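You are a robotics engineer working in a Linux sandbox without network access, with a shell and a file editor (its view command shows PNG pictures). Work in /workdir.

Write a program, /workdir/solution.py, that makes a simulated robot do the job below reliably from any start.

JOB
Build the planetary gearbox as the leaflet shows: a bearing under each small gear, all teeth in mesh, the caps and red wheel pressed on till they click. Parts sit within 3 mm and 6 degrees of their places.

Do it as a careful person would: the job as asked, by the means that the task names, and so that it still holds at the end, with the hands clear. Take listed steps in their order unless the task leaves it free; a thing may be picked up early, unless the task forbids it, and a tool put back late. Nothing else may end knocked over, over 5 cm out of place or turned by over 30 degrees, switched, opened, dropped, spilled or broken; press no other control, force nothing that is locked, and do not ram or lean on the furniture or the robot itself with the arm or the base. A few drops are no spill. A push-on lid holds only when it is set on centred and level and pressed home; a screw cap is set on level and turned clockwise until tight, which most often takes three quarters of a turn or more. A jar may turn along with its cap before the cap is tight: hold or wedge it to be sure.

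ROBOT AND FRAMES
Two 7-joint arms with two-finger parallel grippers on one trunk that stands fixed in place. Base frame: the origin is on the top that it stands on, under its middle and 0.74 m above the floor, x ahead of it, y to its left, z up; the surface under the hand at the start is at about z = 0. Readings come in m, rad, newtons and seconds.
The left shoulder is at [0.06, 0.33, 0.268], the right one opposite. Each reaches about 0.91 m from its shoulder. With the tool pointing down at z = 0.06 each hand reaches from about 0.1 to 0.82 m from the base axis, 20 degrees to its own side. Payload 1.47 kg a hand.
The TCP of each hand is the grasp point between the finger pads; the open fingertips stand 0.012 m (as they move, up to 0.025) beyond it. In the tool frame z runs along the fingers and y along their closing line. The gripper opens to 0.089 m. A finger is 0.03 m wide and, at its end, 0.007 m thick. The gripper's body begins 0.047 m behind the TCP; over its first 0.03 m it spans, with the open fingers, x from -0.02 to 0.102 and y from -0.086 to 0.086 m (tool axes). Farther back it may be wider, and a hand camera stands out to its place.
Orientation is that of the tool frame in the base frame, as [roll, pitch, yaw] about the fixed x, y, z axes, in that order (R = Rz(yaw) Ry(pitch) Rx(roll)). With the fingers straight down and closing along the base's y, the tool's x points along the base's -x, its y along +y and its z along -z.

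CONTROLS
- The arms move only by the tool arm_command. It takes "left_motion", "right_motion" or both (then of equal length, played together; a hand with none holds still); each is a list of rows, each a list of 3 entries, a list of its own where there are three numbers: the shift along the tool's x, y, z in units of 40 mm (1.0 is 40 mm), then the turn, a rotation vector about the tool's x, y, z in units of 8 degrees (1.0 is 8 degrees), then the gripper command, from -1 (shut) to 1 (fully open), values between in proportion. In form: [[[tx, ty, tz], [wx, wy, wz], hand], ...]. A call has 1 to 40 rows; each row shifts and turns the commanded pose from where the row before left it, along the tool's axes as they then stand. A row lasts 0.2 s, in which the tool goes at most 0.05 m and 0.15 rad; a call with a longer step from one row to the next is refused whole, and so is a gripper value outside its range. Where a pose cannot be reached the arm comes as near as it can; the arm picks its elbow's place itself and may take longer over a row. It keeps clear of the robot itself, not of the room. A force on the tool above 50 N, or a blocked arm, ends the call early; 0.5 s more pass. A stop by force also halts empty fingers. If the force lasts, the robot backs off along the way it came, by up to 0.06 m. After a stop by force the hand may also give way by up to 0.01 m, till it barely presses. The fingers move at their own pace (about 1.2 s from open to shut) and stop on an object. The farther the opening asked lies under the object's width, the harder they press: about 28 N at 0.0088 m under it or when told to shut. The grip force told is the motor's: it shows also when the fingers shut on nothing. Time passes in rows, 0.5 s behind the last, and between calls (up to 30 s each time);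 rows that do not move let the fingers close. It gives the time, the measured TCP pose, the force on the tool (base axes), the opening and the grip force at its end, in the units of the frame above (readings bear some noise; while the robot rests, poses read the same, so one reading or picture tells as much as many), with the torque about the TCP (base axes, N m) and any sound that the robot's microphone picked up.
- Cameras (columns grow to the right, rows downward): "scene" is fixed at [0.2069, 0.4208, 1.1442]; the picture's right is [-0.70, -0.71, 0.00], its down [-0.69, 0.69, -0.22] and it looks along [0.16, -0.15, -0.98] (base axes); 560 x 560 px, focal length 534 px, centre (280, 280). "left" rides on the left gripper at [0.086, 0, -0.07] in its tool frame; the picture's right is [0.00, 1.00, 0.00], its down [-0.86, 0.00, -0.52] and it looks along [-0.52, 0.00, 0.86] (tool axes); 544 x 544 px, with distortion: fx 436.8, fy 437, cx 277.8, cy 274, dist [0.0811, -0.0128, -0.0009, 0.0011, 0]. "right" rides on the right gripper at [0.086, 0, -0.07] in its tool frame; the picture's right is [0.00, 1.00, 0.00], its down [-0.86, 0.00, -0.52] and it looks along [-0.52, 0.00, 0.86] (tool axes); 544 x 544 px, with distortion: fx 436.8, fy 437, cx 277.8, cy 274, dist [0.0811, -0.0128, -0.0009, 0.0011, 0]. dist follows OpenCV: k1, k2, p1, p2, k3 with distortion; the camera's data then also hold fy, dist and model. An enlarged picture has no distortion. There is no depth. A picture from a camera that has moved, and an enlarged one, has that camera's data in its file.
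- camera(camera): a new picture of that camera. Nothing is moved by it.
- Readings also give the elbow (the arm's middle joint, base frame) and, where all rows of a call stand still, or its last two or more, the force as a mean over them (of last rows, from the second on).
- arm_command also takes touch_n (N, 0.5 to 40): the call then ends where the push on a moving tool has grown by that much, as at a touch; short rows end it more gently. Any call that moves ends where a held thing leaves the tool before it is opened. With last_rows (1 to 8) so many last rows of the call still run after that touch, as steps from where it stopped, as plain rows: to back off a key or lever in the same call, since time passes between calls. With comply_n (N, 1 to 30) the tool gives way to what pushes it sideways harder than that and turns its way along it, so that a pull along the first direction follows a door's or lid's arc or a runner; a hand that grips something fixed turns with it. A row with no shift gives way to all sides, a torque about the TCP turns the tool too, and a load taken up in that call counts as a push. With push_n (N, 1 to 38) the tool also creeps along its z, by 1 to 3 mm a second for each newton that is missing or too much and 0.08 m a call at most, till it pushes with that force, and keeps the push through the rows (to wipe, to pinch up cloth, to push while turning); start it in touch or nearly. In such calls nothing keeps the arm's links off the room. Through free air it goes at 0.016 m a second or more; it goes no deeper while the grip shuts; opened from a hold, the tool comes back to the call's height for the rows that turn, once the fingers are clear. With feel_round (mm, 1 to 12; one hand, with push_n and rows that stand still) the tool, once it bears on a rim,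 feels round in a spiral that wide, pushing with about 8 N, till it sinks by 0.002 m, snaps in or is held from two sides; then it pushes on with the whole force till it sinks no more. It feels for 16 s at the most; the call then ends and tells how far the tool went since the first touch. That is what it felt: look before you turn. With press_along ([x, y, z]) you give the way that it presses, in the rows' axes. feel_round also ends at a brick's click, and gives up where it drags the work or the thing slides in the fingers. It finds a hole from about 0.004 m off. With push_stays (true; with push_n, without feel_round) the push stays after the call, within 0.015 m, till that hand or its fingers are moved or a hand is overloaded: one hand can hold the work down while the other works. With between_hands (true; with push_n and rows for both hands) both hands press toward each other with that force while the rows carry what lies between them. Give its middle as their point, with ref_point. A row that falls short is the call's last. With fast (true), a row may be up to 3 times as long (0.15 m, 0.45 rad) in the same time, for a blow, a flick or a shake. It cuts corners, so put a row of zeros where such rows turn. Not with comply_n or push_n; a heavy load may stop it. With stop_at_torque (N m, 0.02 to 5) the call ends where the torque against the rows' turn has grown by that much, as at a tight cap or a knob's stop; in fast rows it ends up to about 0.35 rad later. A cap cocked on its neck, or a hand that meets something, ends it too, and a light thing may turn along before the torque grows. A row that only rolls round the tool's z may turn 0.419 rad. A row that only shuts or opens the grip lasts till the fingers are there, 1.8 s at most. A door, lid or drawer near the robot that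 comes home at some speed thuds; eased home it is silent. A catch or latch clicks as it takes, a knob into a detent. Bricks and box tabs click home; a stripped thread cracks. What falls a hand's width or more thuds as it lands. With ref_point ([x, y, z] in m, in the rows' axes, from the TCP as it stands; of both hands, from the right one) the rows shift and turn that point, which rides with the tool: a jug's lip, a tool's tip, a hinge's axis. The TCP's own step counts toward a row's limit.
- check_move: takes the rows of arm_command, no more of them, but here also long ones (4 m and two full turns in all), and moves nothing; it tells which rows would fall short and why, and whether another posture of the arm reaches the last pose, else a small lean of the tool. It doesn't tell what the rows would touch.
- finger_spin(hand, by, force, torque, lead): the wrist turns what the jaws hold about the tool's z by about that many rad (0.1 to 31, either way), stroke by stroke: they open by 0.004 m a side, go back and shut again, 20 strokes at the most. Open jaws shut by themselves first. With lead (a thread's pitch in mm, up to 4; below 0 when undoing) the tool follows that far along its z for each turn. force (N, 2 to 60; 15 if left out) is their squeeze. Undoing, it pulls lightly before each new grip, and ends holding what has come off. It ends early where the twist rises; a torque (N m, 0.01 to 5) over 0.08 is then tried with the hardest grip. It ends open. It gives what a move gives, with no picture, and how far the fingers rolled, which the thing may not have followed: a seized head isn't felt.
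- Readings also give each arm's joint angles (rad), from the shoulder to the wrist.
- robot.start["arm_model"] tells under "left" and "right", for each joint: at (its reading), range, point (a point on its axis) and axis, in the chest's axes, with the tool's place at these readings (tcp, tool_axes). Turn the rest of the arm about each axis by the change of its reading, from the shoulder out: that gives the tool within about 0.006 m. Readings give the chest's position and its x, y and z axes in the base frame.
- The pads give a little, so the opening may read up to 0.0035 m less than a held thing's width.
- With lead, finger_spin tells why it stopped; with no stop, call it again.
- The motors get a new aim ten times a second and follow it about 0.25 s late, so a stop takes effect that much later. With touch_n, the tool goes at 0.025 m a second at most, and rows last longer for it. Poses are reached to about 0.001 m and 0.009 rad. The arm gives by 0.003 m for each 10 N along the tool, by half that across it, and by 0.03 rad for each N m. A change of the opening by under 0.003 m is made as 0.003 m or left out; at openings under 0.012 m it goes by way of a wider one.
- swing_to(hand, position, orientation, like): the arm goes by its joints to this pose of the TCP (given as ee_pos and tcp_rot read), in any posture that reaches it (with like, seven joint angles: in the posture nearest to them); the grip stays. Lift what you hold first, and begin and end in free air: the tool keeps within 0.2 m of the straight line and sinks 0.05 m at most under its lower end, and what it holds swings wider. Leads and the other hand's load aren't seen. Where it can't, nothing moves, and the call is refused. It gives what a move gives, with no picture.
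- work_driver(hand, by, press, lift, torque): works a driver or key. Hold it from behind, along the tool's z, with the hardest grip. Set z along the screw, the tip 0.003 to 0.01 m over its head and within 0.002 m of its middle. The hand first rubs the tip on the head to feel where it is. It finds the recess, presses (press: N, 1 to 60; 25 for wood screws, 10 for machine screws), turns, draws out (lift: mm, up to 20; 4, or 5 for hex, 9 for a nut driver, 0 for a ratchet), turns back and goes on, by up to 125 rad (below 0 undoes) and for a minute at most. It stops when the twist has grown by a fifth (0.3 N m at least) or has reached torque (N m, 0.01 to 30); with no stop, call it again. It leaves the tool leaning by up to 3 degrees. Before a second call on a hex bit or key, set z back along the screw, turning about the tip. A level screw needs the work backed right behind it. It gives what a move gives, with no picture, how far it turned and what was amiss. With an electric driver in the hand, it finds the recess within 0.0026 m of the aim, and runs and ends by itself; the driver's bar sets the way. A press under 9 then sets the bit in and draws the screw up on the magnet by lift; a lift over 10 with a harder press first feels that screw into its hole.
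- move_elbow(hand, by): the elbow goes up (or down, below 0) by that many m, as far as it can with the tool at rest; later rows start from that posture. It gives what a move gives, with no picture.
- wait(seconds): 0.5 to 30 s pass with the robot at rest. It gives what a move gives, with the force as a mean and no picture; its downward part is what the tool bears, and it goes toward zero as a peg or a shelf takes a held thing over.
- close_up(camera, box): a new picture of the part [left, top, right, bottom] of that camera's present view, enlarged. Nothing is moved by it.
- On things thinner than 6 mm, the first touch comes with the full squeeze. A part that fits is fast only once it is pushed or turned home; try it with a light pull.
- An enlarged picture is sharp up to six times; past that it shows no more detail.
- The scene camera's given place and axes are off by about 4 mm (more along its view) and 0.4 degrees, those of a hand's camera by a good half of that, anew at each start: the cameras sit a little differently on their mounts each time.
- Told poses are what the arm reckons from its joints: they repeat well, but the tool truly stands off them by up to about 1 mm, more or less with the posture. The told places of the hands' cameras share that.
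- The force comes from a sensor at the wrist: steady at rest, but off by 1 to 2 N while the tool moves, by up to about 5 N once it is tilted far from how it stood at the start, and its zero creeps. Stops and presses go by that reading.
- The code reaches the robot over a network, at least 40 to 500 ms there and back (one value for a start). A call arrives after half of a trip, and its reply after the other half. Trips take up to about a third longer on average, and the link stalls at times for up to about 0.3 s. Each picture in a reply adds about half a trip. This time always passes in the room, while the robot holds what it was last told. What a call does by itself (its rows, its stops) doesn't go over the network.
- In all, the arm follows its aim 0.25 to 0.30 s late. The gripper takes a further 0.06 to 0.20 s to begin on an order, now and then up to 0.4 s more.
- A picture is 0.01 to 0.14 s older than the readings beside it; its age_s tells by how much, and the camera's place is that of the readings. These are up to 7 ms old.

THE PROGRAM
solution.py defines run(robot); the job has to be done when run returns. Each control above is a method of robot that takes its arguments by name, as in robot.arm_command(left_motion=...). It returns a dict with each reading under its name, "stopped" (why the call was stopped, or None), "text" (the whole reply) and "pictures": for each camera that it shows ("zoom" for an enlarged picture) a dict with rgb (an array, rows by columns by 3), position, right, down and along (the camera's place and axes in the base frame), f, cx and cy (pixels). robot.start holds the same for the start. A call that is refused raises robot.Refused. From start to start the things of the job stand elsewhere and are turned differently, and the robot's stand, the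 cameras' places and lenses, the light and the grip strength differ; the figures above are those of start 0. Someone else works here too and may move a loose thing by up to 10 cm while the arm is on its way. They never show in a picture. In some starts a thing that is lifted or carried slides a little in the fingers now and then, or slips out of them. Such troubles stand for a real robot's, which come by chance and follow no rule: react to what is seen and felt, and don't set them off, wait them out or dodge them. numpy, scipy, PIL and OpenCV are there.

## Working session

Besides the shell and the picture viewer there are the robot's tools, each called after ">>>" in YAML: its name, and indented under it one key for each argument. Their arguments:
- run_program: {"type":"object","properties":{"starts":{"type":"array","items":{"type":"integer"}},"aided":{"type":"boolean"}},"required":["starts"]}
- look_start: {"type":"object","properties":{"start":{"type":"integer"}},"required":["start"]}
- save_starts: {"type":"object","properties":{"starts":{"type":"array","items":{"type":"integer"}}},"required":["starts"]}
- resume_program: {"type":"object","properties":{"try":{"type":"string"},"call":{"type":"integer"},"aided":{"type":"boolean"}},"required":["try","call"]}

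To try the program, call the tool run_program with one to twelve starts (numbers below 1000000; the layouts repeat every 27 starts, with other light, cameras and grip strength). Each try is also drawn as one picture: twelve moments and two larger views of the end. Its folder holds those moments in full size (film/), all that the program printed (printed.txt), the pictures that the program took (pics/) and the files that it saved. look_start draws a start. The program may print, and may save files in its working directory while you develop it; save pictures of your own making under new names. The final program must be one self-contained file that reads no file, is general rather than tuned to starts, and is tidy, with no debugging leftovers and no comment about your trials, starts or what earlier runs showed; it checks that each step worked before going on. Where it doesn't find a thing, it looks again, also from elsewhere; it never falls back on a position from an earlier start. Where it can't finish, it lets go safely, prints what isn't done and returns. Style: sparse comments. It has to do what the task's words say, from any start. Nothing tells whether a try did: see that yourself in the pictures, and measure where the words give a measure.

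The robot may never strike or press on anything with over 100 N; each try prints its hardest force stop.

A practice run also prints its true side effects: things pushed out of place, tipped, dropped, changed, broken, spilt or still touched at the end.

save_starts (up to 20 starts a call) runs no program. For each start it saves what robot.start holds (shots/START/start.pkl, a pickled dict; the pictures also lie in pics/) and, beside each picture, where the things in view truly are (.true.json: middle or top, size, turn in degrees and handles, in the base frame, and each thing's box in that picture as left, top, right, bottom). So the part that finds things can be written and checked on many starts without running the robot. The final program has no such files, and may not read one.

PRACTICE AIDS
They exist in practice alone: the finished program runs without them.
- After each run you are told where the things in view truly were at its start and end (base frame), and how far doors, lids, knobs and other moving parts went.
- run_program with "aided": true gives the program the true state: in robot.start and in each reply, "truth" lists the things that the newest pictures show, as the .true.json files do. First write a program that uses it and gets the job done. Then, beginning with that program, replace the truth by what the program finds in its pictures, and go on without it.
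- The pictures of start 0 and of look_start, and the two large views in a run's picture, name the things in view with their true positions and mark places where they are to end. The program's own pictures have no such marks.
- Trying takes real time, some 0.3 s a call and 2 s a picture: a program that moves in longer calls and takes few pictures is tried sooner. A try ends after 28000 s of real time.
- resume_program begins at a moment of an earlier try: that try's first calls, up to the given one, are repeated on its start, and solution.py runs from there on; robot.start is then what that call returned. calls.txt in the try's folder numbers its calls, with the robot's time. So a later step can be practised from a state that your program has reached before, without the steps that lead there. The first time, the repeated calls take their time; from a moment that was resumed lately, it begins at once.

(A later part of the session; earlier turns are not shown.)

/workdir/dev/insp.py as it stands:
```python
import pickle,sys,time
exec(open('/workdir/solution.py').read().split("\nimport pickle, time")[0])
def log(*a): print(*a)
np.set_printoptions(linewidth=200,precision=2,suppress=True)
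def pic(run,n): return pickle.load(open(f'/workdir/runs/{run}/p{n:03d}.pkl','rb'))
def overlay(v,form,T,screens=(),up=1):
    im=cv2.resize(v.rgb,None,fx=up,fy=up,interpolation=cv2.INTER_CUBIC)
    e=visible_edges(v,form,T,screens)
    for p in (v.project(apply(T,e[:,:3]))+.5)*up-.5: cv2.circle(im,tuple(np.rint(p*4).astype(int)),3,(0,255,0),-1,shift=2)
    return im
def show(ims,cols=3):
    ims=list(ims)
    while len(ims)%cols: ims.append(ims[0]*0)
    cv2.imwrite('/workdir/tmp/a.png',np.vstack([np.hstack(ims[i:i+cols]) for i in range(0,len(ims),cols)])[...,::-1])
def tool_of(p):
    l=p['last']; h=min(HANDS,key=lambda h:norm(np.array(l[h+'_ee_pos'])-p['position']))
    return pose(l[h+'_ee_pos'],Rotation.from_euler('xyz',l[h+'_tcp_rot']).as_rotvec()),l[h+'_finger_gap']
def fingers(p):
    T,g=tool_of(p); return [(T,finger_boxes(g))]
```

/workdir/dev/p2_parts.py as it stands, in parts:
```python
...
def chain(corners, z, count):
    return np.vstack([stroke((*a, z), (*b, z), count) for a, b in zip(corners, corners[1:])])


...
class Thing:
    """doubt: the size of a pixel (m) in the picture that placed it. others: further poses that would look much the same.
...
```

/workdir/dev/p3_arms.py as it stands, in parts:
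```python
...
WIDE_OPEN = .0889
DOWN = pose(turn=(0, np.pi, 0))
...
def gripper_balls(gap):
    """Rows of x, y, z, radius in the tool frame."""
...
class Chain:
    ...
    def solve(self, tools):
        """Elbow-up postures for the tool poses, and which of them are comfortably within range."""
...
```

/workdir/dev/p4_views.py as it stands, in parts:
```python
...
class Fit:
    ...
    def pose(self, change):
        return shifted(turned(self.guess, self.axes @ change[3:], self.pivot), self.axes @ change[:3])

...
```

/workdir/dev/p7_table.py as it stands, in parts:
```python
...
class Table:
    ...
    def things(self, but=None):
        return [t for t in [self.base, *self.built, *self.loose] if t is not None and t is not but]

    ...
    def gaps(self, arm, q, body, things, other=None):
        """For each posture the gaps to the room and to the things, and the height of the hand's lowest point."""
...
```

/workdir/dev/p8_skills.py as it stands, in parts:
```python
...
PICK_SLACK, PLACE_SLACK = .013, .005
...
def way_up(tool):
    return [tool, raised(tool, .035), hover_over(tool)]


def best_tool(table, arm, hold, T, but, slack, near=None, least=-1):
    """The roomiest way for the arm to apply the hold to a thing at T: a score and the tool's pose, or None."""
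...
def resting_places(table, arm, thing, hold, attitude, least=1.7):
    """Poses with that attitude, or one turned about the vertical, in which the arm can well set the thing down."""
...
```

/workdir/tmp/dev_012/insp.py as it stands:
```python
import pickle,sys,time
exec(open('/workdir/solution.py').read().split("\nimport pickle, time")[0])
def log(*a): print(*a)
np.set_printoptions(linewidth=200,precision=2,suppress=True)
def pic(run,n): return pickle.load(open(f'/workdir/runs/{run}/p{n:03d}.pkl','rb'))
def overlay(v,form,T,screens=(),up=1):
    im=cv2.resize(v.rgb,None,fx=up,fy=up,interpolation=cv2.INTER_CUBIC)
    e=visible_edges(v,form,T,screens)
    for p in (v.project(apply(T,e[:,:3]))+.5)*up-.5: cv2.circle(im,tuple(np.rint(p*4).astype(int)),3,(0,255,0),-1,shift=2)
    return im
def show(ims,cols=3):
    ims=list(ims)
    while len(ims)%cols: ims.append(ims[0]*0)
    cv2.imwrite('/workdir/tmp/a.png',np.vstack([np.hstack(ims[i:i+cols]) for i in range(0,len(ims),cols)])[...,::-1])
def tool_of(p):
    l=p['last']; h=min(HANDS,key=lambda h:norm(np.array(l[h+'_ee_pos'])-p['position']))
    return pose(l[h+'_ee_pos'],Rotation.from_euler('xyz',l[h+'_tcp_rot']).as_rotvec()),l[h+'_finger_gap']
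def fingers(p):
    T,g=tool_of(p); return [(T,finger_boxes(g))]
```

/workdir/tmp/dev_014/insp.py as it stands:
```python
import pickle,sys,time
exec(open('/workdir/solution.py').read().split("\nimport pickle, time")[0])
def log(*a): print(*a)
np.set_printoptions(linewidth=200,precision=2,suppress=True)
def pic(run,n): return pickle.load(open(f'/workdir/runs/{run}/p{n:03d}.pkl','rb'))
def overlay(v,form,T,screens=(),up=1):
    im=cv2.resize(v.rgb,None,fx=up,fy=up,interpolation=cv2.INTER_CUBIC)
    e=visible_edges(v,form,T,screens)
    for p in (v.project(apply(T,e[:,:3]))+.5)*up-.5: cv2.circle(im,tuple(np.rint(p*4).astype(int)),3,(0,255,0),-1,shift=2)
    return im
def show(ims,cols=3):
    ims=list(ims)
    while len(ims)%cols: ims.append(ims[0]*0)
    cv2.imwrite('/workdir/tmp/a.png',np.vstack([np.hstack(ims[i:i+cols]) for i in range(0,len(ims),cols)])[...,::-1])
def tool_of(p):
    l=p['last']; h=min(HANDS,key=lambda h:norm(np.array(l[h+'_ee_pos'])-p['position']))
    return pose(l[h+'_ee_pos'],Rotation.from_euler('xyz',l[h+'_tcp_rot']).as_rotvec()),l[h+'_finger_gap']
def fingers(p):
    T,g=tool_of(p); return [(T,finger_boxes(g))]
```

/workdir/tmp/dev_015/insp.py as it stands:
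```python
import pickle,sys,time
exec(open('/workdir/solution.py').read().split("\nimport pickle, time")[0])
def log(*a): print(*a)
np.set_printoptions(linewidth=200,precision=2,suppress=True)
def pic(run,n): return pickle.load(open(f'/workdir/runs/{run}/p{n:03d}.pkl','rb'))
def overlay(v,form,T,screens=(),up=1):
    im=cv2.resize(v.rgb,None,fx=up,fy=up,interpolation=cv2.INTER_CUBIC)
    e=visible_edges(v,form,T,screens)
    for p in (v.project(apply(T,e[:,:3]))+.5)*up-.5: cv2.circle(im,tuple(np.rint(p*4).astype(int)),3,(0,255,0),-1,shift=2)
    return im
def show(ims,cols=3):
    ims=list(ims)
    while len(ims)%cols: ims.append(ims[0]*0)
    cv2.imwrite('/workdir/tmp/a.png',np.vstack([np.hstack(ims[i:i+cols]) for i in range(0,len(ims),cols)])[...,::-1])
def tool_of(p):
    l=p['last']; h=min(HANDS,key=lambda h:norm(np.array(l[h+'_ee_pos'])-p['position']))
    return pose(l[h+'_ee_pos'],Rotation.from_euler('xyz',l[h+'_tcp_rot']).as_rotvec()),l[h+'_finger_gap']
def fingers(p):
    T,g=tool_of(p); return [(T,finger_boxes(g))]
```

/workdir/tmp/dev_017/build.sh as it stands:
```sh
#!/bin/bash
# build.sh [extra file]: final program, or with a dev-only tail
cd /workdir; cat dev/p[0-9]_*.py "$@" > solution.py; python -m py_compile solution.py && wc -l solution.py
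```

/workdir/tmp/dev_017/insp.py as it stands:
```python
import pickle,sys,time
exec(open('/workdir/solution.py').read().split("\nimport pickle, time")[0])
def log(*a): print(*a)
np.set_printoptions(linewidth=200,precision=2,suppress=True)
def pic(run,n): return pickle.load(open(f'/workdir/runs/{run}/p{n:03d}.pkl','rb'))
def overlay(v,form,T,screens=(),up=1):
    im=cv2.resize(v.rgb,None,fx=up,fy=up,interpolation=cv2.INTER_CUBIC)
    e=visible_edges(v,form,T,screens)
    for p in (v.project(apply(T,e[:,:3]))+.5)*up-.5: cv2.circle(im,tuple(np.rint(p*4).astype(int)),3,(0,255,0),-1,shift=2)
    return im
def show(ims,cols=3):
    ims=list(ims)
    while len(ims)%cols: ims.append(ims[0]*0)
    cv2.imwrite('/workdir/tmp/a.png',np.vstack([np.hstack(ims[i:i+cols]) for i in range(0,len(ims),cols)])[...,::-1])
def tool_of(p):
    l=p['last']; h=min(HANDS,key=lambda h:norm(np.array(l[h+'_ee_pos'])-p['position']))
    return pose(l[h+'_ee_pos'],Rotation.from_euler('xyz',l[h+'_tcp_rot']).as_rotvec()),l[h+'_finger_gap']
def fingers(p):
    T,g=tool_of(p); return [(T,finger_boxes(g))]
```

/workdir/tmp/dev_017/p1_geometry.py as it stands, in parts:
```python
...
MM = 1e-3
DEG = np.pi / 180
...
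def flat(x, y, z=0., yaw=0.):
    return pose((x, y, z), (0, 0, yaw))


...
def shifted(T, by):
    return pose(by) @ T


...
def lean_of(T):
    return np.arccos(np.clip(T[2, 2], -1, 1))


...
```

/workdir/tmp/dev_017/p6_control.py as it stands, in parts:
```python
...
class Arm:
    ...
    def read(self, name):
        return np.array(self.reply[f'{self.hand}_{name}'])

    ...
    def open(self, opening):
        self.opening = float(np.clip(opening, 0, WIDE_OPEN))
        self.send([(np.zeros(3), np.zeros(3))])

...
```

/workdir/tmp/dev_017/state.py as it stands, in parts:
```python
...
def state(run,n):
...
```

```bash
cd /workdir && awk '/---- cap 0/{f=1} /---- spacer/{if(f)exit} f' runs/020_start155/log.txt | cut -c1-170 | head -90
```

```text
[55 118s p21] ---- cap 0
[55 118s p21] plan left [588.57,-281.24,8.00] False pitch 30.00 lean 0.00
[59 126s p23] measured cap [589.75,-281.03,8.36] axis -66.54 lean 0.19 n 1 q 0.90
[62 133s p23] closed 17.60 [-0.20,0.37,-0.38] [-0.30,-0.10,0.00]
[66 141s p23] INJECT cap [251.24,-345.97,92.49] 86.00
[69 145s p23] LOST cap [251.60,-346.10,122.80]
[69 145s p23] ---- cap 0
[77 158s p26] measured cap [331.09,-358.86,21.02] axis 106.20 lean 86.27 n 24 q 0.87
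[77 158s p26] plan right [331.09,-358.86,21.02] True pitch 0.00 lean 86.27
[81 174s p28] measured cap [330.61,-358.46,21.37] axis 106.06 lean 86.41 n 1 q 0.89
[83 178s p28] TROUBLE the fingers met something above the cap
[84 180s p28] ---- cap 1
[84 180s p28] plan right [330.61,-358.46,21.37] True pitch 30.00 lean 86.41
[88 187s p30] measured cap [330.35,-359.10,15.08] axis -166.68 lean 66.77 n 4 q 0.57
[88 187s p30] TROUBLE what looked like a cap is none
[88 187s p30] ---- cap 2
[93 197s p33] measured cap [330.44,-358.73,21.67] axis 106.16 lean 86.09 n 29 q 0.74
[93 197s p33] plan right [330.44,-358.73,21.67] True pitch 30.00 lean 86.09
[97 217s p35] measured cap [330.88,-359.33,21.29] axis 106.09 lean 86.68 n 1 q 0.85
[99 221s p35] TROUBLE the fingers met something above the cap
[100 224s p35] ---- cap 3
[100 224s p35] plan right [330.88,-359.33,21.29] True pitch 15.00 lean 86.68
[104 230s p37] measured cap [336.69,-363.43,22.47] axis -51.01 lean 11.52 n 4 q 0.51
[104 230s p37] TROUBLE what looked like a cap is none
[104 230s p37] ---- cap 4
[109 236s p40] measured cap [336.66,-361.92,21.68] axis 108.28 lean 86.27 n 11 q 0.87
[109 236s p40] plan right [336.66,-361.92,21.68] True pitch 15.00 lean 86.27
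[113 244s p42] measured cap [336.53,-362.26,21.02] axis 108.24 lean 86.48 n 1 q 0.89
[115 248s p42] TROUBLE the fingers met something above the cap
[116 250s p42] ---- cap 5
[116 250s p42] plan right [336.53,-362.26,21.02] True pitch 0.00 lean 86.48
[121 258s p44] measured cap [336.82,-362.44,21.26] axis 108.36 lean 86.27 n 1 q 0.82
[123 263s p44] TROUBLE the fingers met something above the cap
[124 265s p44] ---- cap 6
[124 265s p44] plan left [336.82,-362.44,21.26] True pitch 15.00 lean 86.27
[132 278s p46] measured cap [338.16,-362.07,20.99] axis 108.33 lean 86.21 n 1 q 0.80
[134 284s p46] TROUBLE the fingers met something above the cap
[135 286s p46] ---- cap 7
[135 286s p46] plan right [338.16,-362.07,20.99] True pitch 15.00 lean 86.21
[142 298s p48] measured cap [337.06,-362.35,21.58] axis 108.76 lean 86.15 n 1 q 0.84
[144 302s p48] TROUBLE the fingers met something above the cap
[145 304s p48] ---- cap 8
[145 304s p48] plan right [337.06,-362.35,21.58] True pitch 30.00 lean 86.15
[150 312s p50] measured cap [337.43,-362.97,21.45] axis 108.67 lean 86.25 n 3 q 0.87
[152 317s p50] TROUBLE the fingers met something above the cap
[153 320s p50] ---- cap 9
[153 320s p50] plan left [337.43,-362.97,21.45] True pitch 30.00 lean 86.25
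[160 331s p52] measured cap [338.24,-363.48,8.83] axis -160.72 lean 68.87 n 4 q 0.51
[160 331s p52] TROUBLE what looked like a cap is none
[160 331s p52] ---- cap 10
[169 349s p56] measured cap [333.99,-365.60,14.65] axis -166.28 lean 45.53 n 29 q 0.55
[173 368s p58] measured cap [336.71,-362.84,21.57] axis 108.81 lean 86.30 n 36 q 0.69
[173 368s p58] plan right [336.71,-362.84,21.57] True pitch 38.00 lean 86.30
[179 390s p60] measured cap [337.11,-362.15,21.85] axis 108.79 lean 85.96 n 1 q 0.88
[181 395s p60] TROUBLE the fingers met something above the cap
[182 398s p60] ---- cap 11
[182 398s p60] plan right [337.11,-362.15,21.85] True pitch 45.00 lean 85.96
[187 408s p62] measured cap [339.56,-362.84,7.97] axis -124.90 lean 0.18 n 4 q 0.55
[187 408s p62] TROUBLE what looked like a cap is none
[187 408s p62] RESULT cap None
[187 408s p62] ---- bearing 0
[187 408s p62] plan left [405.84,-124.17,15.40] False pitch 30.00 lean 0.00
[194 421s p64] measured bearing [406.26,-123.42,15.64] axis -102.41 lean 0.08 n 1 q 0.91
[197 428s p64] closed 21.60 [-0.05,-0.30,-0.22] [0.30,-0.20,0.00]
[198 430s p64] travel: the left arm finds no free way
[204 447s p64] travel: the left arm finds no free way
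[205 451s p64] travel: the left arm finds no free way
[205 451s p64] INJECT bearing [-297.22,460.06,184.56] 30.00
[208 458s p64] LOST bearing [-297.60,459.80,214.50]
[208 458s p64] ---- bearing 0
[208 458s p64] plan left [329.85,-30.45,15.40] False pitch 0.00 lean 0.00
[218 473s p66] measured bearing [330.03,-31.31,15.25] axis -157.33 lean 0.07 n 1 q 0.93
[221 480s p66] closed 21.60 [-0.10,0.52,-0.32] [0.30,-0.10,0.10]
[222 482s p66] RESULT bearing 0
[224 485s p67] in hand [-0.85,-0.64,0.40] [0.15,-0.03,-0.00] ray 0.87 q 0.93
[226 491s p67] set down -0.61 drop 0.00 lean 0.00
```

```bash
cd /workdir && cat dev/state.py tmp/v1.py; cat dev/p7_table.py
```

```text
exec(open('/workdir/dev/insp.py').read())
import glob
class _R: pass
def state(run,n):
    s=pickle.load(open(f'/workdir/runs/{run}/t{n}.pkl','rb')); r=_R(); r.start=pickle.load(open(f'/workdir/runs/{run}/start.pkl','rb'))
    T=Table.__new__(Table); T.robot=r; T.arms=[Arm(r,h) for h in HANDS]
    T.room=Room(s['leaflet'],{a.hand:a.chain for a in T.arms}); T.cells=apply(s['leaflet'],grid(*CELLS,[0])); T.bare=s['bare']; T.barred=[]; T.dropped=s['dropped']; T.wood=s['wood']
    b,T.built,T.loose=[[Thing(k,p) for k,p in xs] for xs in s['things']]; T.base=b[0]; T.random=np.random.default_rng(0)
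    for a,(q,g,m,l) in zip(T.arms,s['arms']):
        a.mount=m; a.aim=a.chain.forward(q[None])[0][0]; a.reply=dict(a.reply); a.reply[a.hand+'_joint angles']=q
    T.stations={a.hand:T.plan_stations(a) for a in T.arms}; T.shoulders={a.hand:T.plan_shoulders(a) for a in T.arms}
    return T
def why(T,thing,pitches,step=5,slack=PICK_SLACK):
    for arm in T.arms:
        for p in pitches:
            hold=holds(thing.kind,p*DEG)[0]; hold.step=step*DEG; tools=hold.tools(thing.pose)
            q,f=arm.chain.solve(tools); q2,f2=arm.chain.solve([hover_over(t) for t in tools]); body=gripper_balls(hold.width+slack)
            r,t,_=T.gaps(arm,q,body,T.things(thing)); r2,t2,_=T.gaps(arm,q2,body,T.things(thing)); fl=T.gaps(arm,q,body[body[:,2]<-.02],[])[2]
            ok=np.flatnonzero(f)
            if len(ok):
                o=ok[np.argsort(-np.minimum(np.minimum(r,t+.005),np.minimum(r2,t2+.005))[ok]+1*~f2[ok])[:3]]
                print(arm.hand,p,len(ok),(f&f2).sum(),' | '.join(f'yaw {yaw_of(tools[i])/DEG:.0f} room {r[i]/MM:.0f},{r2[i]/MM:.0f} th {t[i]/MM:.0f},{t2[i]/MM:.0f} fl {fl[i]/MM:.0f} {f2[i]}' for i in o))
exec(open('dev/insp.py').read())
ims=[]
for a in sys.argv[1:]:
    s,n=a.split(':'); p=pic(s if '_' in s else f'{__import__("os").environ["R"]}_start{s}',int(n)); im=cv2.resize(np.ascontiguousarray(p['rgb']),(380,380),interpolation=cv2.INTER_AREA)
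    cv2.putText(im,a,(5,20),0,.6,(255,255,0),2); ims.append(im)
show(ims,4)


# ---------------------------------------------------------------- knowing the table and moving over it

CELLS = np.arange(-.64, .22, .02), span(.74, .02)
SAFE_HEIGHT = .062
STATION_STEP = 20 * DEG


class Table:
    """What is known to lie on the table, and the arms' ways between it."""

    def __init__(self, robot):
        self.robot = robot
        self.arms = [Arm(robot, hand) for hand in HANDS]
        self.loose, self.built, self.base = [], [], None
        self.wood, self.barred = {}, []
        self.dropped, self.lost_at = None, None
        self.random = np.random.default_rng(0)
        views = [View(robot.start['pictures'][name]) for name in ('scene', *HANDS)]
        support = self.lay_out(views)
        for attempt in range(4):
            if support[1:].sum() > 4:
                break
            foot = (self.room.gap_to_leaflet(self.cells) < .06) & (self.room.local(self.cells)[:, 0] < 0)
            arm, tool, _ = sorted(self.outlooks, key=lambda o: -(o[2][0] & foot).sum())[3 * attempt]
            with contextlib.suppress(Trouble):
                self.travel(arm, tool)
            views.append(arm.look())
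            support = self.lay_out(views)

    def lay_out(self, views):
        """The leaflet leans before the wall, so it tells where the table and the wall are."""
        leaflet, support = find_leaflet(views)
        self.room = Room(leaflet, {arm.hand: arm.chain for arm in self.arms})
        self.cells = apply(leaflet, grid(*CELLS, [0]))
        self.bare = np.zeros(len(self.cells), bool)
        self.unseen = np.tile(self.room.on_table(self.cells), (2, 1))
        self.stations = {arm.hand: self.plan_stations(arm) for arm in self.arms}
        self.shoulders = {arm.hand: self.plan_shoulders(arm) for arm in self.arms}
        self.outlooks = self.plan_outlooks()
        return support

    def holder(self):
        return next((arm for arm in self.arms if arm.load), None)

    def clicks(self):
        return sum(arm.clicks for arm in self.arms)

    def clock(self):
        return max(arm.reply['clock'] for arm in self.arms)

    def other(self, arm):
        return self.arms[arm is self.arms[0]]

    def things(self, but=None):
        return [t for t in [self.base, *self.built, *self.loose] if t is not None and t is not but]

    def move_base(self, T):
        for thing in self.built:
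            thing.pose = T @ inverse(self.base.pose) @ thing.pose
        self.base.pose = T

    # ------------------------------------------------------------ ways

    def gaps(self, arm, q, body, things, other=None):
        """For each posture the gaps to the room and to the things, and the height of the hand's lowest point."""
        gripper, links = carried(arm.chain.forward(q)[0], body), arm.chain.balls(q)
        room = self.room.gap(arm.hand, links, gripper)
        # The other arm counts as it stands or, if it is still to make way, by its shoulder turned aside.
        choices = self.shoulders[self.other(arm).hand] if other is None else [other.balls()]
        balls = np.concatenate([links, gripper], 1)
        room = np.minimum(room, np.max([gap_to_balls(balls, choice) for choice in choices], 0) + .005)
        for count, (hand, posture) in enumerate(self.barred, 1):
            inside = 1 - distance(q, posture) / (.15 * count ** .5)
            room = np.where((hand == arm.hand) & (inside > 0), np.minimum(room, -.006 - .014 * inside), room)
        return room, gap_to_things(gripper, things), (gripper[..., 2] - gripper[..., 3]).min(1)

    def plan_stations(self, arm):
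        """Postures in the open, to pass through and to wait in."""
        places = ((.21, .22), (.27, .14), (.27, .3), (.38, .16), (.38, .32), (.52, .16), (.52, .3), (.64, .2))
        q, fine = arm.chain.solve([arm.chain.around(*place, azimuth, turn) for place in places
                                   for azimuth in span(2.8, STATION_STEP) for turn in span(2.4, 1.2)])
        gripper = carried(arm.chain.forward(q)[0], arm.body())
        return q[fine & (self.room.gap(arm.hand, arm.chain.balls(q), gripper) > .02)]

    def outward(self, arm):
        """How many steps each station is turned away from the robot's middle."""
        return np.rint(self.stations[arm.hand][:, 0] * arm.chain.signs[0] * np.sign(arm.chain.shoulder[1]) / STATION_STEP)

    def plan_shoulders(self, arm):
        """Where the shoulder's bulge is with the arm ahead, and turned as far outward as the room lets it."""
        steps = self.outward(arm)
        last = next(i for i in itertools.count() if i + 1 not in steps)
        return arm.chain.balls(self.stations[arm.hand][[abs(steps - i).argmin() for i in (0, last)]])[:, :1]

    def route(self, arm, goal, other=None):
        """The postures to swing through on the way to the goal posture."""
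        ends, things, body = np.array([arm.joints, goal]), self.things(), arm.body()

        def gap(q):
            room, near, low = self.gaps(arm, q, body, things, other)
            return np.min([room, near + .005, low - SAFE_HEIGHT + .02], 0)

        # A way may be as tight as its ends are, but only close to them.
        tight = gap(ends).clip(-.02) - .003
        roomy = lambda q: gap(q) > (tight + .03 * distance(q[:, None], ends)).min(1).clip(None, .02)
        free = lambda a, b: roomy(between([a, b], .06)[1:]).all()
        if free(*ends):
            return ends
        steps = [(*shift, height) for shift in grid(span(.07, .07), span(.07, .07)) for height in (.02, .12)]
        q, fine = arm.chain.solve([shifted(T, step) for T in arm.chain.forward(ends)[0] for step in steps])
        nearby = (ends + self.random.normal(size=(100, 2, 7)) * (.25, .2, 0, .2, .4, .3, .6)).reshape(-1, 7)
        nodes = np.vstack([q[fine], nearby[arm.chain.comfortable(nearby)], self.stations[arm.hand]])
        way = find_way(np.vstack([ends, nodes[roomy(nodes)]]), free)
        if way is None:
            raise Trouble(f'the {arm.hand} arm finds no free way')
        return way

    def go(self, arm, way):
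        """Swings in short legs, which keep to the way. A refused leg is halved till the refused posture is known."""
        legs = [q for a, b in zip(way, way[1:]) for q in np.linspace(a, b, int(abs(b - a)[0] / 1.1) + 2)[1:]]
        refusals = 0
        while legs:
            try:
                arrived = arm.swing(legs[0])
                arm.check_load()
                if not arrived:
                    self.barred.append((arm.hand, arm.joints + .1 * unit(legs[0] - arm.joints)))
                    raise Trouble(f'the {arm.hand} arm was stopped on its way')
                legs.pop(0)
            except self.robot.Refused:
                log('REFUSED', arm.hand, arm.joints, legs[0], self.other(arm).joints)
                refusals += 1
                if distance(arm.joints, legs[0]) < .1 or refusals > 4:
                    self.barred.append((arm.hand, legs[0]))
                    raise Trouble(f'the {arm.hand} arm would meet the robot')
                legs.insert(0, (arm.joints + legs[0]) / 2)

    def park(self, arm, swept):
        """Takes the arm as well clear of the swept balls as it can get, unless it is so already."""
        def crowding(q):
            gaps = np.array([gap_to_balls(balls[:, None], swept) for balls in arm.balls(q)])
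            return np.log(np.exp(-gaps / .025).sum(1))

        now = crowding(arm.joints[None])[0]
        if now < -2.5:
            return
        q = self.stations[arm.hand][self.outward(arm) > -5]
        crowded = crowding(q)
        q, crowded = q[crowded < now - .3], crowded[crowded < now - .3]
        q = q[np.argsort(crowded.clip(-6) + .3 * distance(q, arm.joints))]
        for _ in range(4):
            if len(q):
                with contextlib.suppress(Trouble):
                    return self.go(arm, self.route(arm, q[0], self.other(arm)))
                q = q[abs(q[:, 0] - q[0, 0]) > .5]

    def travel(self, arm, tool):
        """Takes the hand to a pose in free air, with the other arm out of its way."""
        (goal,), (fine,) = arm.chain.solve([tool])
        if not fine:
            raise Trouble(f'the {arm.hand} arm cannot reach there')
        other = self.other(arm)
        for attempt in range(3):
            try:
                way = self.route(arm, goal) if attempt < 2 else [goal, goal]
                self.park(other, arm.balls(between(way, .2)).reshape(-1, 4))
                if self.gaps(arm, goal[None], arm.body(), [], other)[0] < -.02:
                    raise Trouble(f'the {other.hand} arm is in the way')
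                return self.go(arm, self.route(arm, goal, other))
            except Trouble as trouble:
                log('travel:', trouble)
                arm.check_load()
                if attempt == 2 or self.gaps(arm, goal[None], arm.body(), [])[0] < -.012:
                    self.barred.append((arm.hand, goal))
                    raise
                self.park(arm, np.array([[*other.chain.shoulder, .55]]))

    # ------------------------------------------------------------ looking about

    def clear_part(self, arm, view):
        """The pixels that show the table top or what stands on it."""
        coarse = view.size // 6
        points = view.drop((grid(np.arange(coarse[0]), np.arange(coarse[1])) + .5) * view.size / coarse)
        balls = np.vstack([carried(arm.tool, arm.body()[::2]), self.other(arm).balls()]) + (0, 0, 0, .004)
        balls = balls[norm(balls[:, :3] - view.eye) > .06]
        clear = self.room.on_table(points, .15 if self.dropped else 0) & (norm(points - view.eye) < .7)
        clear[clear] = self.room.in_sight(view.eye, points[clear], balls)
        return cv2.resize(clear.reshape(coarse).T.astype(np.uint8), view.size, interpolation=cv2.INTER_NEAREST) > 0

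    def covered(self, visible):
        """The cells on which a small thing, and a large one, would show whole."""
        visible = visible.reshape(len(CELLS[0]), -1).astype(np.uint8)
        discs = (cv2.getStructuringElement(cv2.MORPH_ELLIPSE, (size, size)) for size in (3, 9))
        return np.array([cv2.erode(visible, disc).ravel() > 0 for disc in discs])

    def observe(self, arm):
        """Takes a wide picture and brings what is known of the table up to date."""
        view = arm.look()
        clear, colours = self.clear_part(arm, view), log_colours(view.rgb, 1)
        wood = wood_colour(colours[clear])
        if wood is not None:
            self.wood[arm.hand] = wood
        masks = colour_masks(colours - self.wood.get(arm.hand, (.25, -.35, 5.2)))
        pixels = view.project(self.cells)
        visible = view.inside(pixels) & view.lookup(clear, pixels)
        self.unseen &= ~self.covered(visible)
        self.bare[visible] = view.lookup(cv2.blur(masks['wood'].astype(np.float32), (9, 9)), pixels[visible]) > .9
        for thing in list(self.loose):
            outline = silhouette(view, thing.kind, thing.pose) > 0
            if outline.any() and view.inside(view.project(thing.middle)) and (masks['wood'] & clear)[outline].mean() > .75:
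                self.loose.remove(thing)
        for thing in self.built:
            drawn = cv2.dilate(silhouette(view, thing.kind, thing.pose), np.ones((9, 9), np.uint8))
            masks[KINDS[thing.kind].colour] &= drawn == 0
        self.note(spot_things(view, masks, clear, self.poses_of, self.dropped))
        return view

    def on_base(self, point, margin=0.):
        return bool(self.base and abs(apply(inverse(self.base.pose), point)[:2]).max() < .075 + margin)

    def poses_of(self, kind, place):
        """The likely and the unlikely poses of a thing seen there; one that was measured likely lies as it did."""
        likely, unlikely = resting_poses(kind, kind == self.dropped, self.on_base(place, .03))
        known = [t.pose for t in self.loose if t.kind == kind and t.measured and apart(t.middle, place) < t.size + .005]
        return (known[:1], likely + unlikely) if known else (likely, unlikely)

    def note(self, spotted):
        """A spotted thing is the nearest known one of its kind that is not yet accounted for, or else a new one."""
        def nearest(thing, among):
            pairs = [(apart(t.middle, thing.middle) - t.shape.radius, t) for t in among if t.kind == thing.kind]
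            return min(pairs, key=lambda pair: pair[0], default=(1, None))

        seen = []
        for thing in sorted(spotted, key=lambda t: nearest(t, self.loose)[0]):
            fallen = thing.kind == self.dropped
            if thing.kind == 'base':
                self.base = self.base or thing
            elif (fallen or not self.on_base(thing.middle)) and nearest(thing, seen)[0] > .008:
                gap, twin = nearest(thing, [t for t in self.loose if t not in seen])
                if gap > (.03 if fallen else .01):
                    self.loose.append(twin := replace(thing, unsure=fallen))
                elif thing.doubt < 1.5 * twin.doubt:
                    twin.measured &= np.allclose(twin.pose[2], thing.pose[2])
                    twin.pose, twin.doubt, twin.others = thing.pose, thing.doubt, thing.others
                seen.append(twin)

    def plan_outlooks(self):
        """Poses to look over the table from, with the cells that each would cover."""
        found = []
        for arm in self.arms:
            tools = [arm.chain.around(*place, azimuth, turn, pitch * DEG)
                     for azimuth in span(150, 15) * DEG for place in ((.24, .26), (.38, .3), (.52, .3), (.63, .24))
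                     for turn, pitch in ((0, 20), (1.5, 0), (-1.5, 0), (2.6, 0), (-2.6, 0))]
            q, fine = arm.chain.solve(tools)
            fine &= self.gaps(arm, q, arm.body(), [])[0] > .05
            for tool in itertools.compress(tools, fine):
                view = arm.sight(tool)
                pixels = view.project(self.cells)
                visible = view.inside(pixels) & (pixels[:, 1] < .68 * view.size[1]) & self.room.on_table(self.cells)
                visible[visible] = self.room.in_sight(view.eye, self.cells[visible], POLE[:0])
                found.append((arm, tool, self.covered(visible)))
        return found

    def missing(self, wanted):
        known = [t.kind for t in self.things() if t not in self.built]
        return [kind for kind, count in wanted.items() if known.count(kind) < count]

    def search(self, wanted, near=None, looks=60):
        """Looks over the table till as many loose things of each kind are known as wanted."""
        outlooks, fresh = list(self.outlooks), False
        centre = apply(self.room.leaflet, (-.2, 0, 0)) if near is None else near
        worth = 1 / (1 + (apart(self.cells, centre) / (.5 if near is None else .12)) ** 4) + .002
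        if near is not None:
            self.unseen[:] = self.room.on_table(self.cells)
        for _ in range(min(looks, len(outlooks))):
            if not self.missing(wanted):
                break
            sizes = sorted({int(kind in LARGE) for kind in self.missing(wanted)})
            gains = np.array([(cover & self.unseen)[sizes].sum(0) @ worth for _, _, cover in outlooks])
            if not gains.any():
                if fresh:
                    break
                self.unseen[:], fresh = self.room.on_table(self.cells), True
                continue
            effort = [1 + .3 * apart(tool[:3, 3], arm.aim[:3, 3]) for arm, tool, _ in outlooks]
            arm, tool, _ = outlooks.pop(np.argmax(gains / effort))
            with contextlib.suppress(Trouble):
                self.travel(arm, tool)
                self.observe(arm)


def distance(a, b):
    """How far apart two postures are; the wrist's joints move less of the arm."""
    return norm((a - b) * [1, 1, 1, .7, .4, .4, .3])


def between(postures, step):
    return np.vstack([np.linspace(a, b, int(distance(a, b) / step) + 2) for a, b in zip(postures, postures[1:])])


def find_way(nodes, free):
    """From the first node to the second by free legs, which are tested only as they come into question."""
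    lengths = distance(nodes[:, None], nodes)
    near = lengths <= np.percentile(lengths, 3, axis=1).clip(.65)
    before, queue = {}, [(0, 0, 0, 0)]
    while 1 not in before:
        if not queue:
            return None
        _, gone, i, parent = heapq.heappop(queue)
        if i not in before and (i == 0 or free(nodes[parent], nodes[i])):
            before[i] = parent
            for j in np.flatnonzero(near[i] | near[:, i]):
                heapq.heappush(queue, (gone + lengths[i, j] + 2 * lengths[j, 1], gone + lengths[i, j], j, i))
    way = [1]
    while way[-1] != 0:
        earlier = [before[way[-1]]]
        while earlier[-1] != 0:
            earlier.append(before[earlier[-1]])
        way.append(next((i for i in earlier[:0:-1] if free(nodes[i], nodes[way[-1]])), earlier[0]))
    return nodes[way[::-1]]
```

```bash
cd /workdir && R=020 python tmp/v1.py 155:27 155:28 155:35 155:43 136:18 136:19 && echo ok
```

```text
ok
```

View /workdir/tmp/a.png

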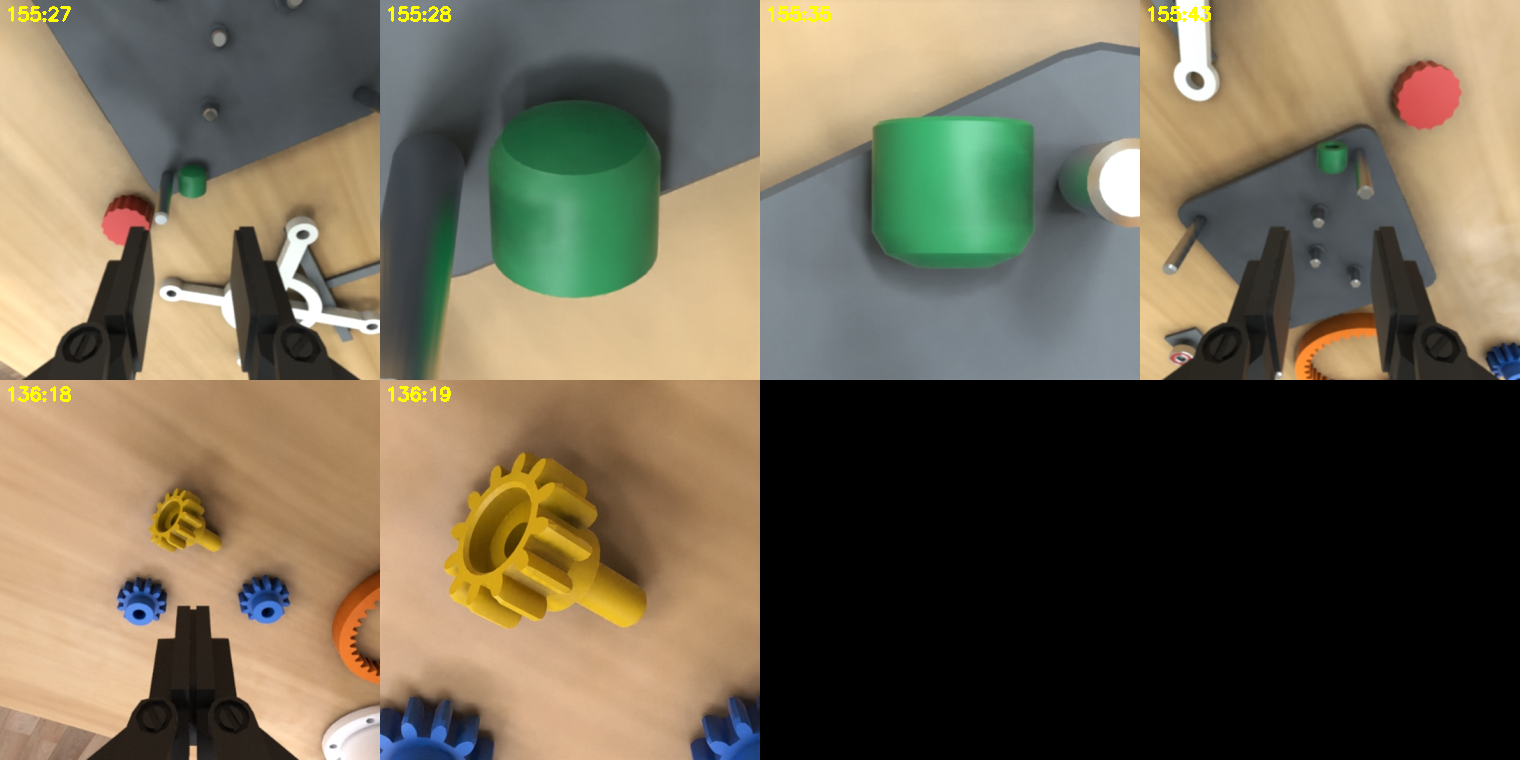

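```bash
cd /workdir && export OMP_NUM_THREADS=1 OPENBLAS_NUM_THREADS=1 && dev/build.sh dev/e_log.py dev/e_right.py && cat dev/insp.py && cat > tmp/t46.py <<'EOF'
exec(open('dev/state.py').read())
for n in range(18,45):
    p=pic('020_start155',n)
    for t in p.get('truth') or []:
        if 'base' in t['name']: print(n, np.round(t['middle'],3), end='; ')
print()
T=state('020_start136',58)
for t in T.things(): print(t.kind, np.round(t.middle*1000), end='; ')
print()
sun=[t for t in T.loose if t.kind=='sun'][0]
for name,f in (('right',righting_holds),('shift',shifting_holds)):
    for hold,after in f(sun):
        for arm in T.arms:
            tools=hold.tools(sun.pose); q,fine=arm.chain.solve([x for t in tools for x in way_up(t)])
            body=gripper_balls(min(hold.width+PICK_SLACK,WIDE_OPEN))
            r,th,_=T.gaps(arm,q,body,T.things(sun)); fl=T.gaps(arm,q,body[body[:,2]<-.02],[])[2]
            found=best_tool(T,arm,hold,sun.pose,sun,PICK_SLACK)
            if fine.any(): print(name,arm.hand,'slant %.0f'%(lean_of(tools[0]@DOWN)/DEG),fine,np.round(r*1000),np.round(th*1000),np.round(fl[0]*1000), found and round(found[0],2), len(list(itertools.islice(resting_places(T,arm,sun,hold,after),6))) if found else '')
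EOF
python tmp/t46.py
```

```text
2258 solution.py
import pickle,sys,time
exec(open('/workdir/solution.py').read().split("\nimport pickle, time")[0])
def log(*a): print(*a)
np.set_printoptions(linewidth=200,precision=2,suppress=True)
def pic(run,n): return pickle.load(open(f'/workdir/runs/{run}/p{n:03d}.pkl','rb'))
def overlay(v,form,T,screens=(),up=1):
    im=cv2.resize(v.rgb,None,fx=up,fy=up,interpolation=cv2.INTER_CUBIC)
    e=visible_edges(v,form,T,screens)
    for p in (v.project(apply(T,e[:,:3]))+.5)*up-.5: cv2.circle(im,tuple(np.rint(p*4).astype(int)),3,(0,255,0),-1,shift=2)
    return im
def show(ims,cols=3):
    ims=list(ims)
    while len(ims)%cols: ims.append(ims[0]*0)
    cv2.imwrite('/workdir/tmp/a.png',np.vstack([np.hstack(ims[i:i+cols]) for i in range(0,len(ims),cols)])[...,::-1])
def tool_of(p):
    l=p['last']; h=min(HANDS,key=lambda h:norm(np.array(l[h+'_ee_pos'])-p['position']))
    return pose(l[h+'_ee_pos'],Rotation.from_euler('xyz',l[h+'_tcp_rot']).as_rotvec()),l[h+'_finger_gap']
def fingers(p):
    T,g=tool_of(p); return [(T,finger_boxes(g))]Traceback (most recent call last):
  File "/workdir/tmp/t46.py", line 5, in <module>
    if 'base' in t['name']: print(n, np.round(t['middle'],3), end='; ')
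                                              ~^^^^^^^^^^
KeyError: 'middle'
```

```bash
cd /workdir && export OMP_NUM_THREADS=1 OPENBLAS_NUM_THREADS=1 && sed -i "s/np.round(t\['middle'\],3)/[v for k,v in t.items() if k not in ('name','box','size')][:1]/" tmp/t46.py && python tmp/t46.py
```

```text
18 [[0.379, -0.257, 0.03]]; 19 [[0.379, -0.257, 0.03]]; 20 [[0.379, -0.257, 0.03]]; 21 [[0.379, -0.257, 0.03]]; 22 [[0.322, -0.28, 0.03]]; 23 [[0.322, -0.28, 0.03]]; 24 [[0.322, -0.28, 0.03]]; 25 [[0.322, -0.28, 0.03]]; 26 [[0.322, -0.28, 0.03]]; 27 [[0.322, -0.28, 0.03]]; 28 [[0.322, -0.28, 0.03]]; 29 [[0.322, -0.28, 0.03]]; 30 [[0.322, -0.28, 0.03]]; 31 [[0.322, -0.28, 0.03]]; 32 [[0.322, -0.28, 0.03]]; 33 [[0.322, -0.28, 0.03]]; 34 [[0.322, -0.28, 0.03]]; 35 [[0.322, -0.28, 0.03]]; 36 [[0.323, -0.282, 0.03]]; 37 [[0.323, -0.282, 0.03]]; 38 [[0.323, -0.282, 0.03]]; 39 [[0.323, -0.282, 0.03]]; 40 [[0.323, -0.282, 0.03]]; 41 [[0.323, -0.282, 0.03]]; 42 [[0.323, -0.282, 0.03]]; 43 [[0.323, -0.282, 0.03]]; 44 [[0.323, -0.282, 0.03]]; 
base [257. 247.  29.]; spacer [374. 195.  14.]; spacer [365. 116.  15.]; spacer [399.  65.  15.]; cap [339.  -3.   8.]; cap [458.  66.   8.]; bearing [453. 338.  15.]; bearing [445. 299.  15.]; cover [222.  52.  12.]; bearing [458. 380.  15.]; bearing [467. 417.  15.]; planet [397. 577.  12.]; cap [358. -87.   8.]; cap [ 555. -156.    8.]; wheel [ 172. -163.    9.]; planet [156. 562.  12.]; planet [104. 649.  12.]; ring [204. 433.   8.]; spacer [97. -9. 15.]; Traceback (most recent call last):
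  File "/workdir/tmp/t46.py", line 10, in <module>
    sun=[t for t in T.loose if t.kind=='sun'][0]
        ~~~~~~~~~~~~~~~~~~~~~~~~~~~~~~~~~~~~~^^^
IndexError: list index out of range
```

```bash
cd /workdir && export OMP_NUM_THREADS=1 OPENBLAS_NUM_THREADS=1 && python - <<'EOF'
s=open('tmp/t46.py').read()
s=s.replace("sun=[t for t in T.loose if t.kind=='sun'][0]","sun=Thing('sun',flat(0,0,0,-101*DEG)@pose(turn=(0,112*DEG,0))); sun.pose=shifted(sun.pose,np.array([183.1,644.3,14.5])*MM-sun.middle); T.loose.append(sun)")
s=s.replace("for n in range(18,45)","for n in []").replace("for t in T.things(): print(t.kind, np.round(t.middle*1000), end='; ')","")
open('tmp/t46.py','w').write(s)
EOF
python tmp/t46.py; cat dev/p6_control.py
```

```text
right left slant 38 [ True False False] [64. 64.  3.] [   9.   34. 1000.] 17.0 None 
right left slant 55 [ True  True False] [ 18.  18. -31.] [-7.  4. 53.] -21.0 None 
shift left slant 0 [ True  True  True] [141. 176. 185.] [  24. 1000. 1000.] 52.0 1.99 6
shift left slant 15 [False False  True] [120. 117. 118.] [  21. 1000. 1000.] 46.0 None 
shift left slant 15 [ True  True  True] [137. 172. 218.] [  27. 1000. 1000.] 50.0 2.0 6
shift left slant 30 [ True  True  True] [122. 157. 203.] [  29. 1000. 1000.] 43.0 2.0 6
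shift left slant 38 [ True False False] [74. 74. 30.] [   6.   38. 1000.] 25.0 None 
shift left slant 38 [ True  True  True] [110. 145. 191.] [  30. 1000. 1000.] 25.0 2.0 6
shift left slant 45 [ True  True False] [ 51.  51. -32.] [  -2.   24. 1000.] 9.0 None 
shift left slant 45 [ True  True  True] [ 97. 132. 179.] [  31. 1000. 1000.] 9.0 2.0 6
shift left slant 55 [ True  True False] [ 22.  22. -27.] [-11.   5.  53.] -14.0 None 


# ---------------------------------------------------------------- working one arm

class Arm:
    """aim and opening are what the arm was last told; load is the held thing in the tool frame, hold how it was taken."""

    def __init__(self, robot, hand):
        self.robot, self.hand, self.reply = robot, hand, robot.start
        self.chain = Chain(robot.start, hand)
        self.aim, self.opening, self.load, self.hold = self.tool, WIDE_OPEN, None, None
        self.clicks = 0
        self.mount, self.calibrated, self.seats = np.eye(4), False, []
        self.lens = self.take(robot.start['pictures'][hand])

    def read(self, name):
        return np.array(self.reply[f'{self.hand}_{name}'])

    @property
    def tool(self):
        return pose(self.read('ee_pos'), Rotation.from_euler('xyz', self.read('tcp_rot')).as_rotvec())

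    @property
    def joints(self):
        return self.read('joint angles')

    @property
    def gap(self):
        return float(self.read('finger_gap'))

    @property
    def holding(self):
        return self.load is not None and self.gap > self.hold.width - .006

    def check_load(self):
        if self.load and not self.holding:
            raise Trouble(f'the {self.load.kind} has slipped out')

    @property
    def seat(self):
        """The camera's told place in the tool frame, averaged against the noise of the readings."""
        seats = np.array(self.seats)
        return pose(seats[:, :3, 3].mean(0), Rotation.from_matrix(seats[:, :3, :3]).mean().as_rotvec())

    def tool_in(self, view):
        return view.told @ inverse(self.seat)

    def body(self, gap=None):
        """The balls of the gripper and of what it holds, in the tool frame."""
        balls = gripper_balls(self.gap if gap is None else gap)
        return balls if self.load is None else np.vstack([balls, carried(self.load.pose, shape_balls(self.load.shape))])

    def balls(self, q=None):
        """A few large balls round the whole arm, as it stands or for each of the postures."""
        if q is None:
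            return self.balls(self.joints[None])[0]
        load = [(*self.load.middle, self.load.shape.radius + .005)] if self.load else []
        return np.concatenate([self.chain.balls(q), carried(self.chain.forward(q)[0], np.array(GRIPPER_HULL + load))], 1)

    def send(self, rows, **options):
        rows = [[list(map(float, shift / .04)), list(map(float, turn / (8 * DEG))), 2 * self.opening / WIDE_OPEN - 1]
                for shift, turn in rows]
        self.reply = self.robot.arm_command(**{f'{self.hand}_motion': rows}, **options)
        self.clicks += any(sound in str(self.reply.get('heard')) for sound in ('snap', 'click'))
        return self.reply['stopped'] is None

    def follow(self, poses, **options):
        """One row to each pose; False if something stopped the arm."""
        for i in range(0, len(poses), 40):
            path = [self.aim, *poses[i:i + 40]]
            steps = [inverse(a) @ b for a, b in zip(path, path[1:])]
            done = self.send([(T[:3, 3], turn_of(T)) for T in steps], **options)
            done = done and norm(self.tool[:3, 3] - path[-1][:3, 3]) < .012
            self.aim = path[-1]
            if not done:
                self.aim = self.reached(path)
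                return False
        return True

    def reached(self, path):
        """After a stop the arm's aim lies on its path, as far along as the tool got."""
        poses = np.array([T for a, b in zip(path, path[1:]) for T in line(a, b, .0004)])
        off = norm(poses[:, :3, 3] - self.tool[:3, 3]) + .05 * norm(turn_of(poses @ inverse(self.tool)))
        return poses[off.argmin()] if off.min() < .004 else self.tool

    def slide(self, goal, step=.02, **options):
        return self.follow(line(self.aim, goal, step), **options)

    def rise(self, by, step=.015):
        return self.slide(raised(self.aim, by), step)

    def open(self, opening):
        self.opening = float(np.clip(opening, 0, WIDE_OPEN))
        self.send([(np.zeros(3), np.zeros(3))])

    def swing(self, q):
        goal = self.chain.forward(q[None])[0][0]
        self.reply = self.robot.swing_to(hand=self.hand, position=goal[:3, 3].tolist(), like=q.tolist(),
                                         orientation=Rotation.from_matrix(goal[:3, :3]).as_euler('xyz').tolist())
        done = norm(self.tool[:3, 3] - goal[:3, 3]) < .005
        self.aim = goal if done else self.tool
        return done

    def take(self, picture):
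        view = View(picture, self.mount)
        self.seats.append(inverse(self.tool) @ view.told)
        return view

    def look(self):
        return self.take(self.robot.camera(camera=self.hand)['pictures'][self.hand])

    def sight(self, tool):
        """The camera as it would stand with the tool at that pose."""
        view = copy.copy(self.lens)
        view.frame = tool @ self.seat @ self.mount
        return view

    def zoom(self, point, half):
        """An enlarged picture of what lies within half of the point."""
        view = self.sight(self.aim)
        side = int(np.clip(2.2 * half * view.scale(point), 92, view.size[0] - 1))
        corner = np.clip(view.project(point) - side / 2, 0, view.size - side).astype(int)
        reply = self.robot.close_up(camera=self.hand, box=[*corner.tolist(), *(corner + side).tolist()])
        return self.take(reply['pictures']['zoom'])

    def screens(self, view):
        """What of the hand and its load can hide things in the view."""
        tool = self.tool_in(view)
        held = [(tool @ self.load.pose, self.load.shape.drums)] if self.load else []
        return [(tool, finger_boxes(self.gap - .001))] + held


def line(start, goal, step):
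    """Poses on the straight way to the goal, at most step apart."""
    shift, turn = goal[:3, 3] - start[:3, 3], turn_of(goal @ inverse(start))
    count = int(np.ceil(max(norm(shift) / step, norm(turn) / min(.12, 30 * step), 1)))
    return [shifted(turned(start, turn * s), shift * s) for s in np.arange(1, count + 1) / count]
```

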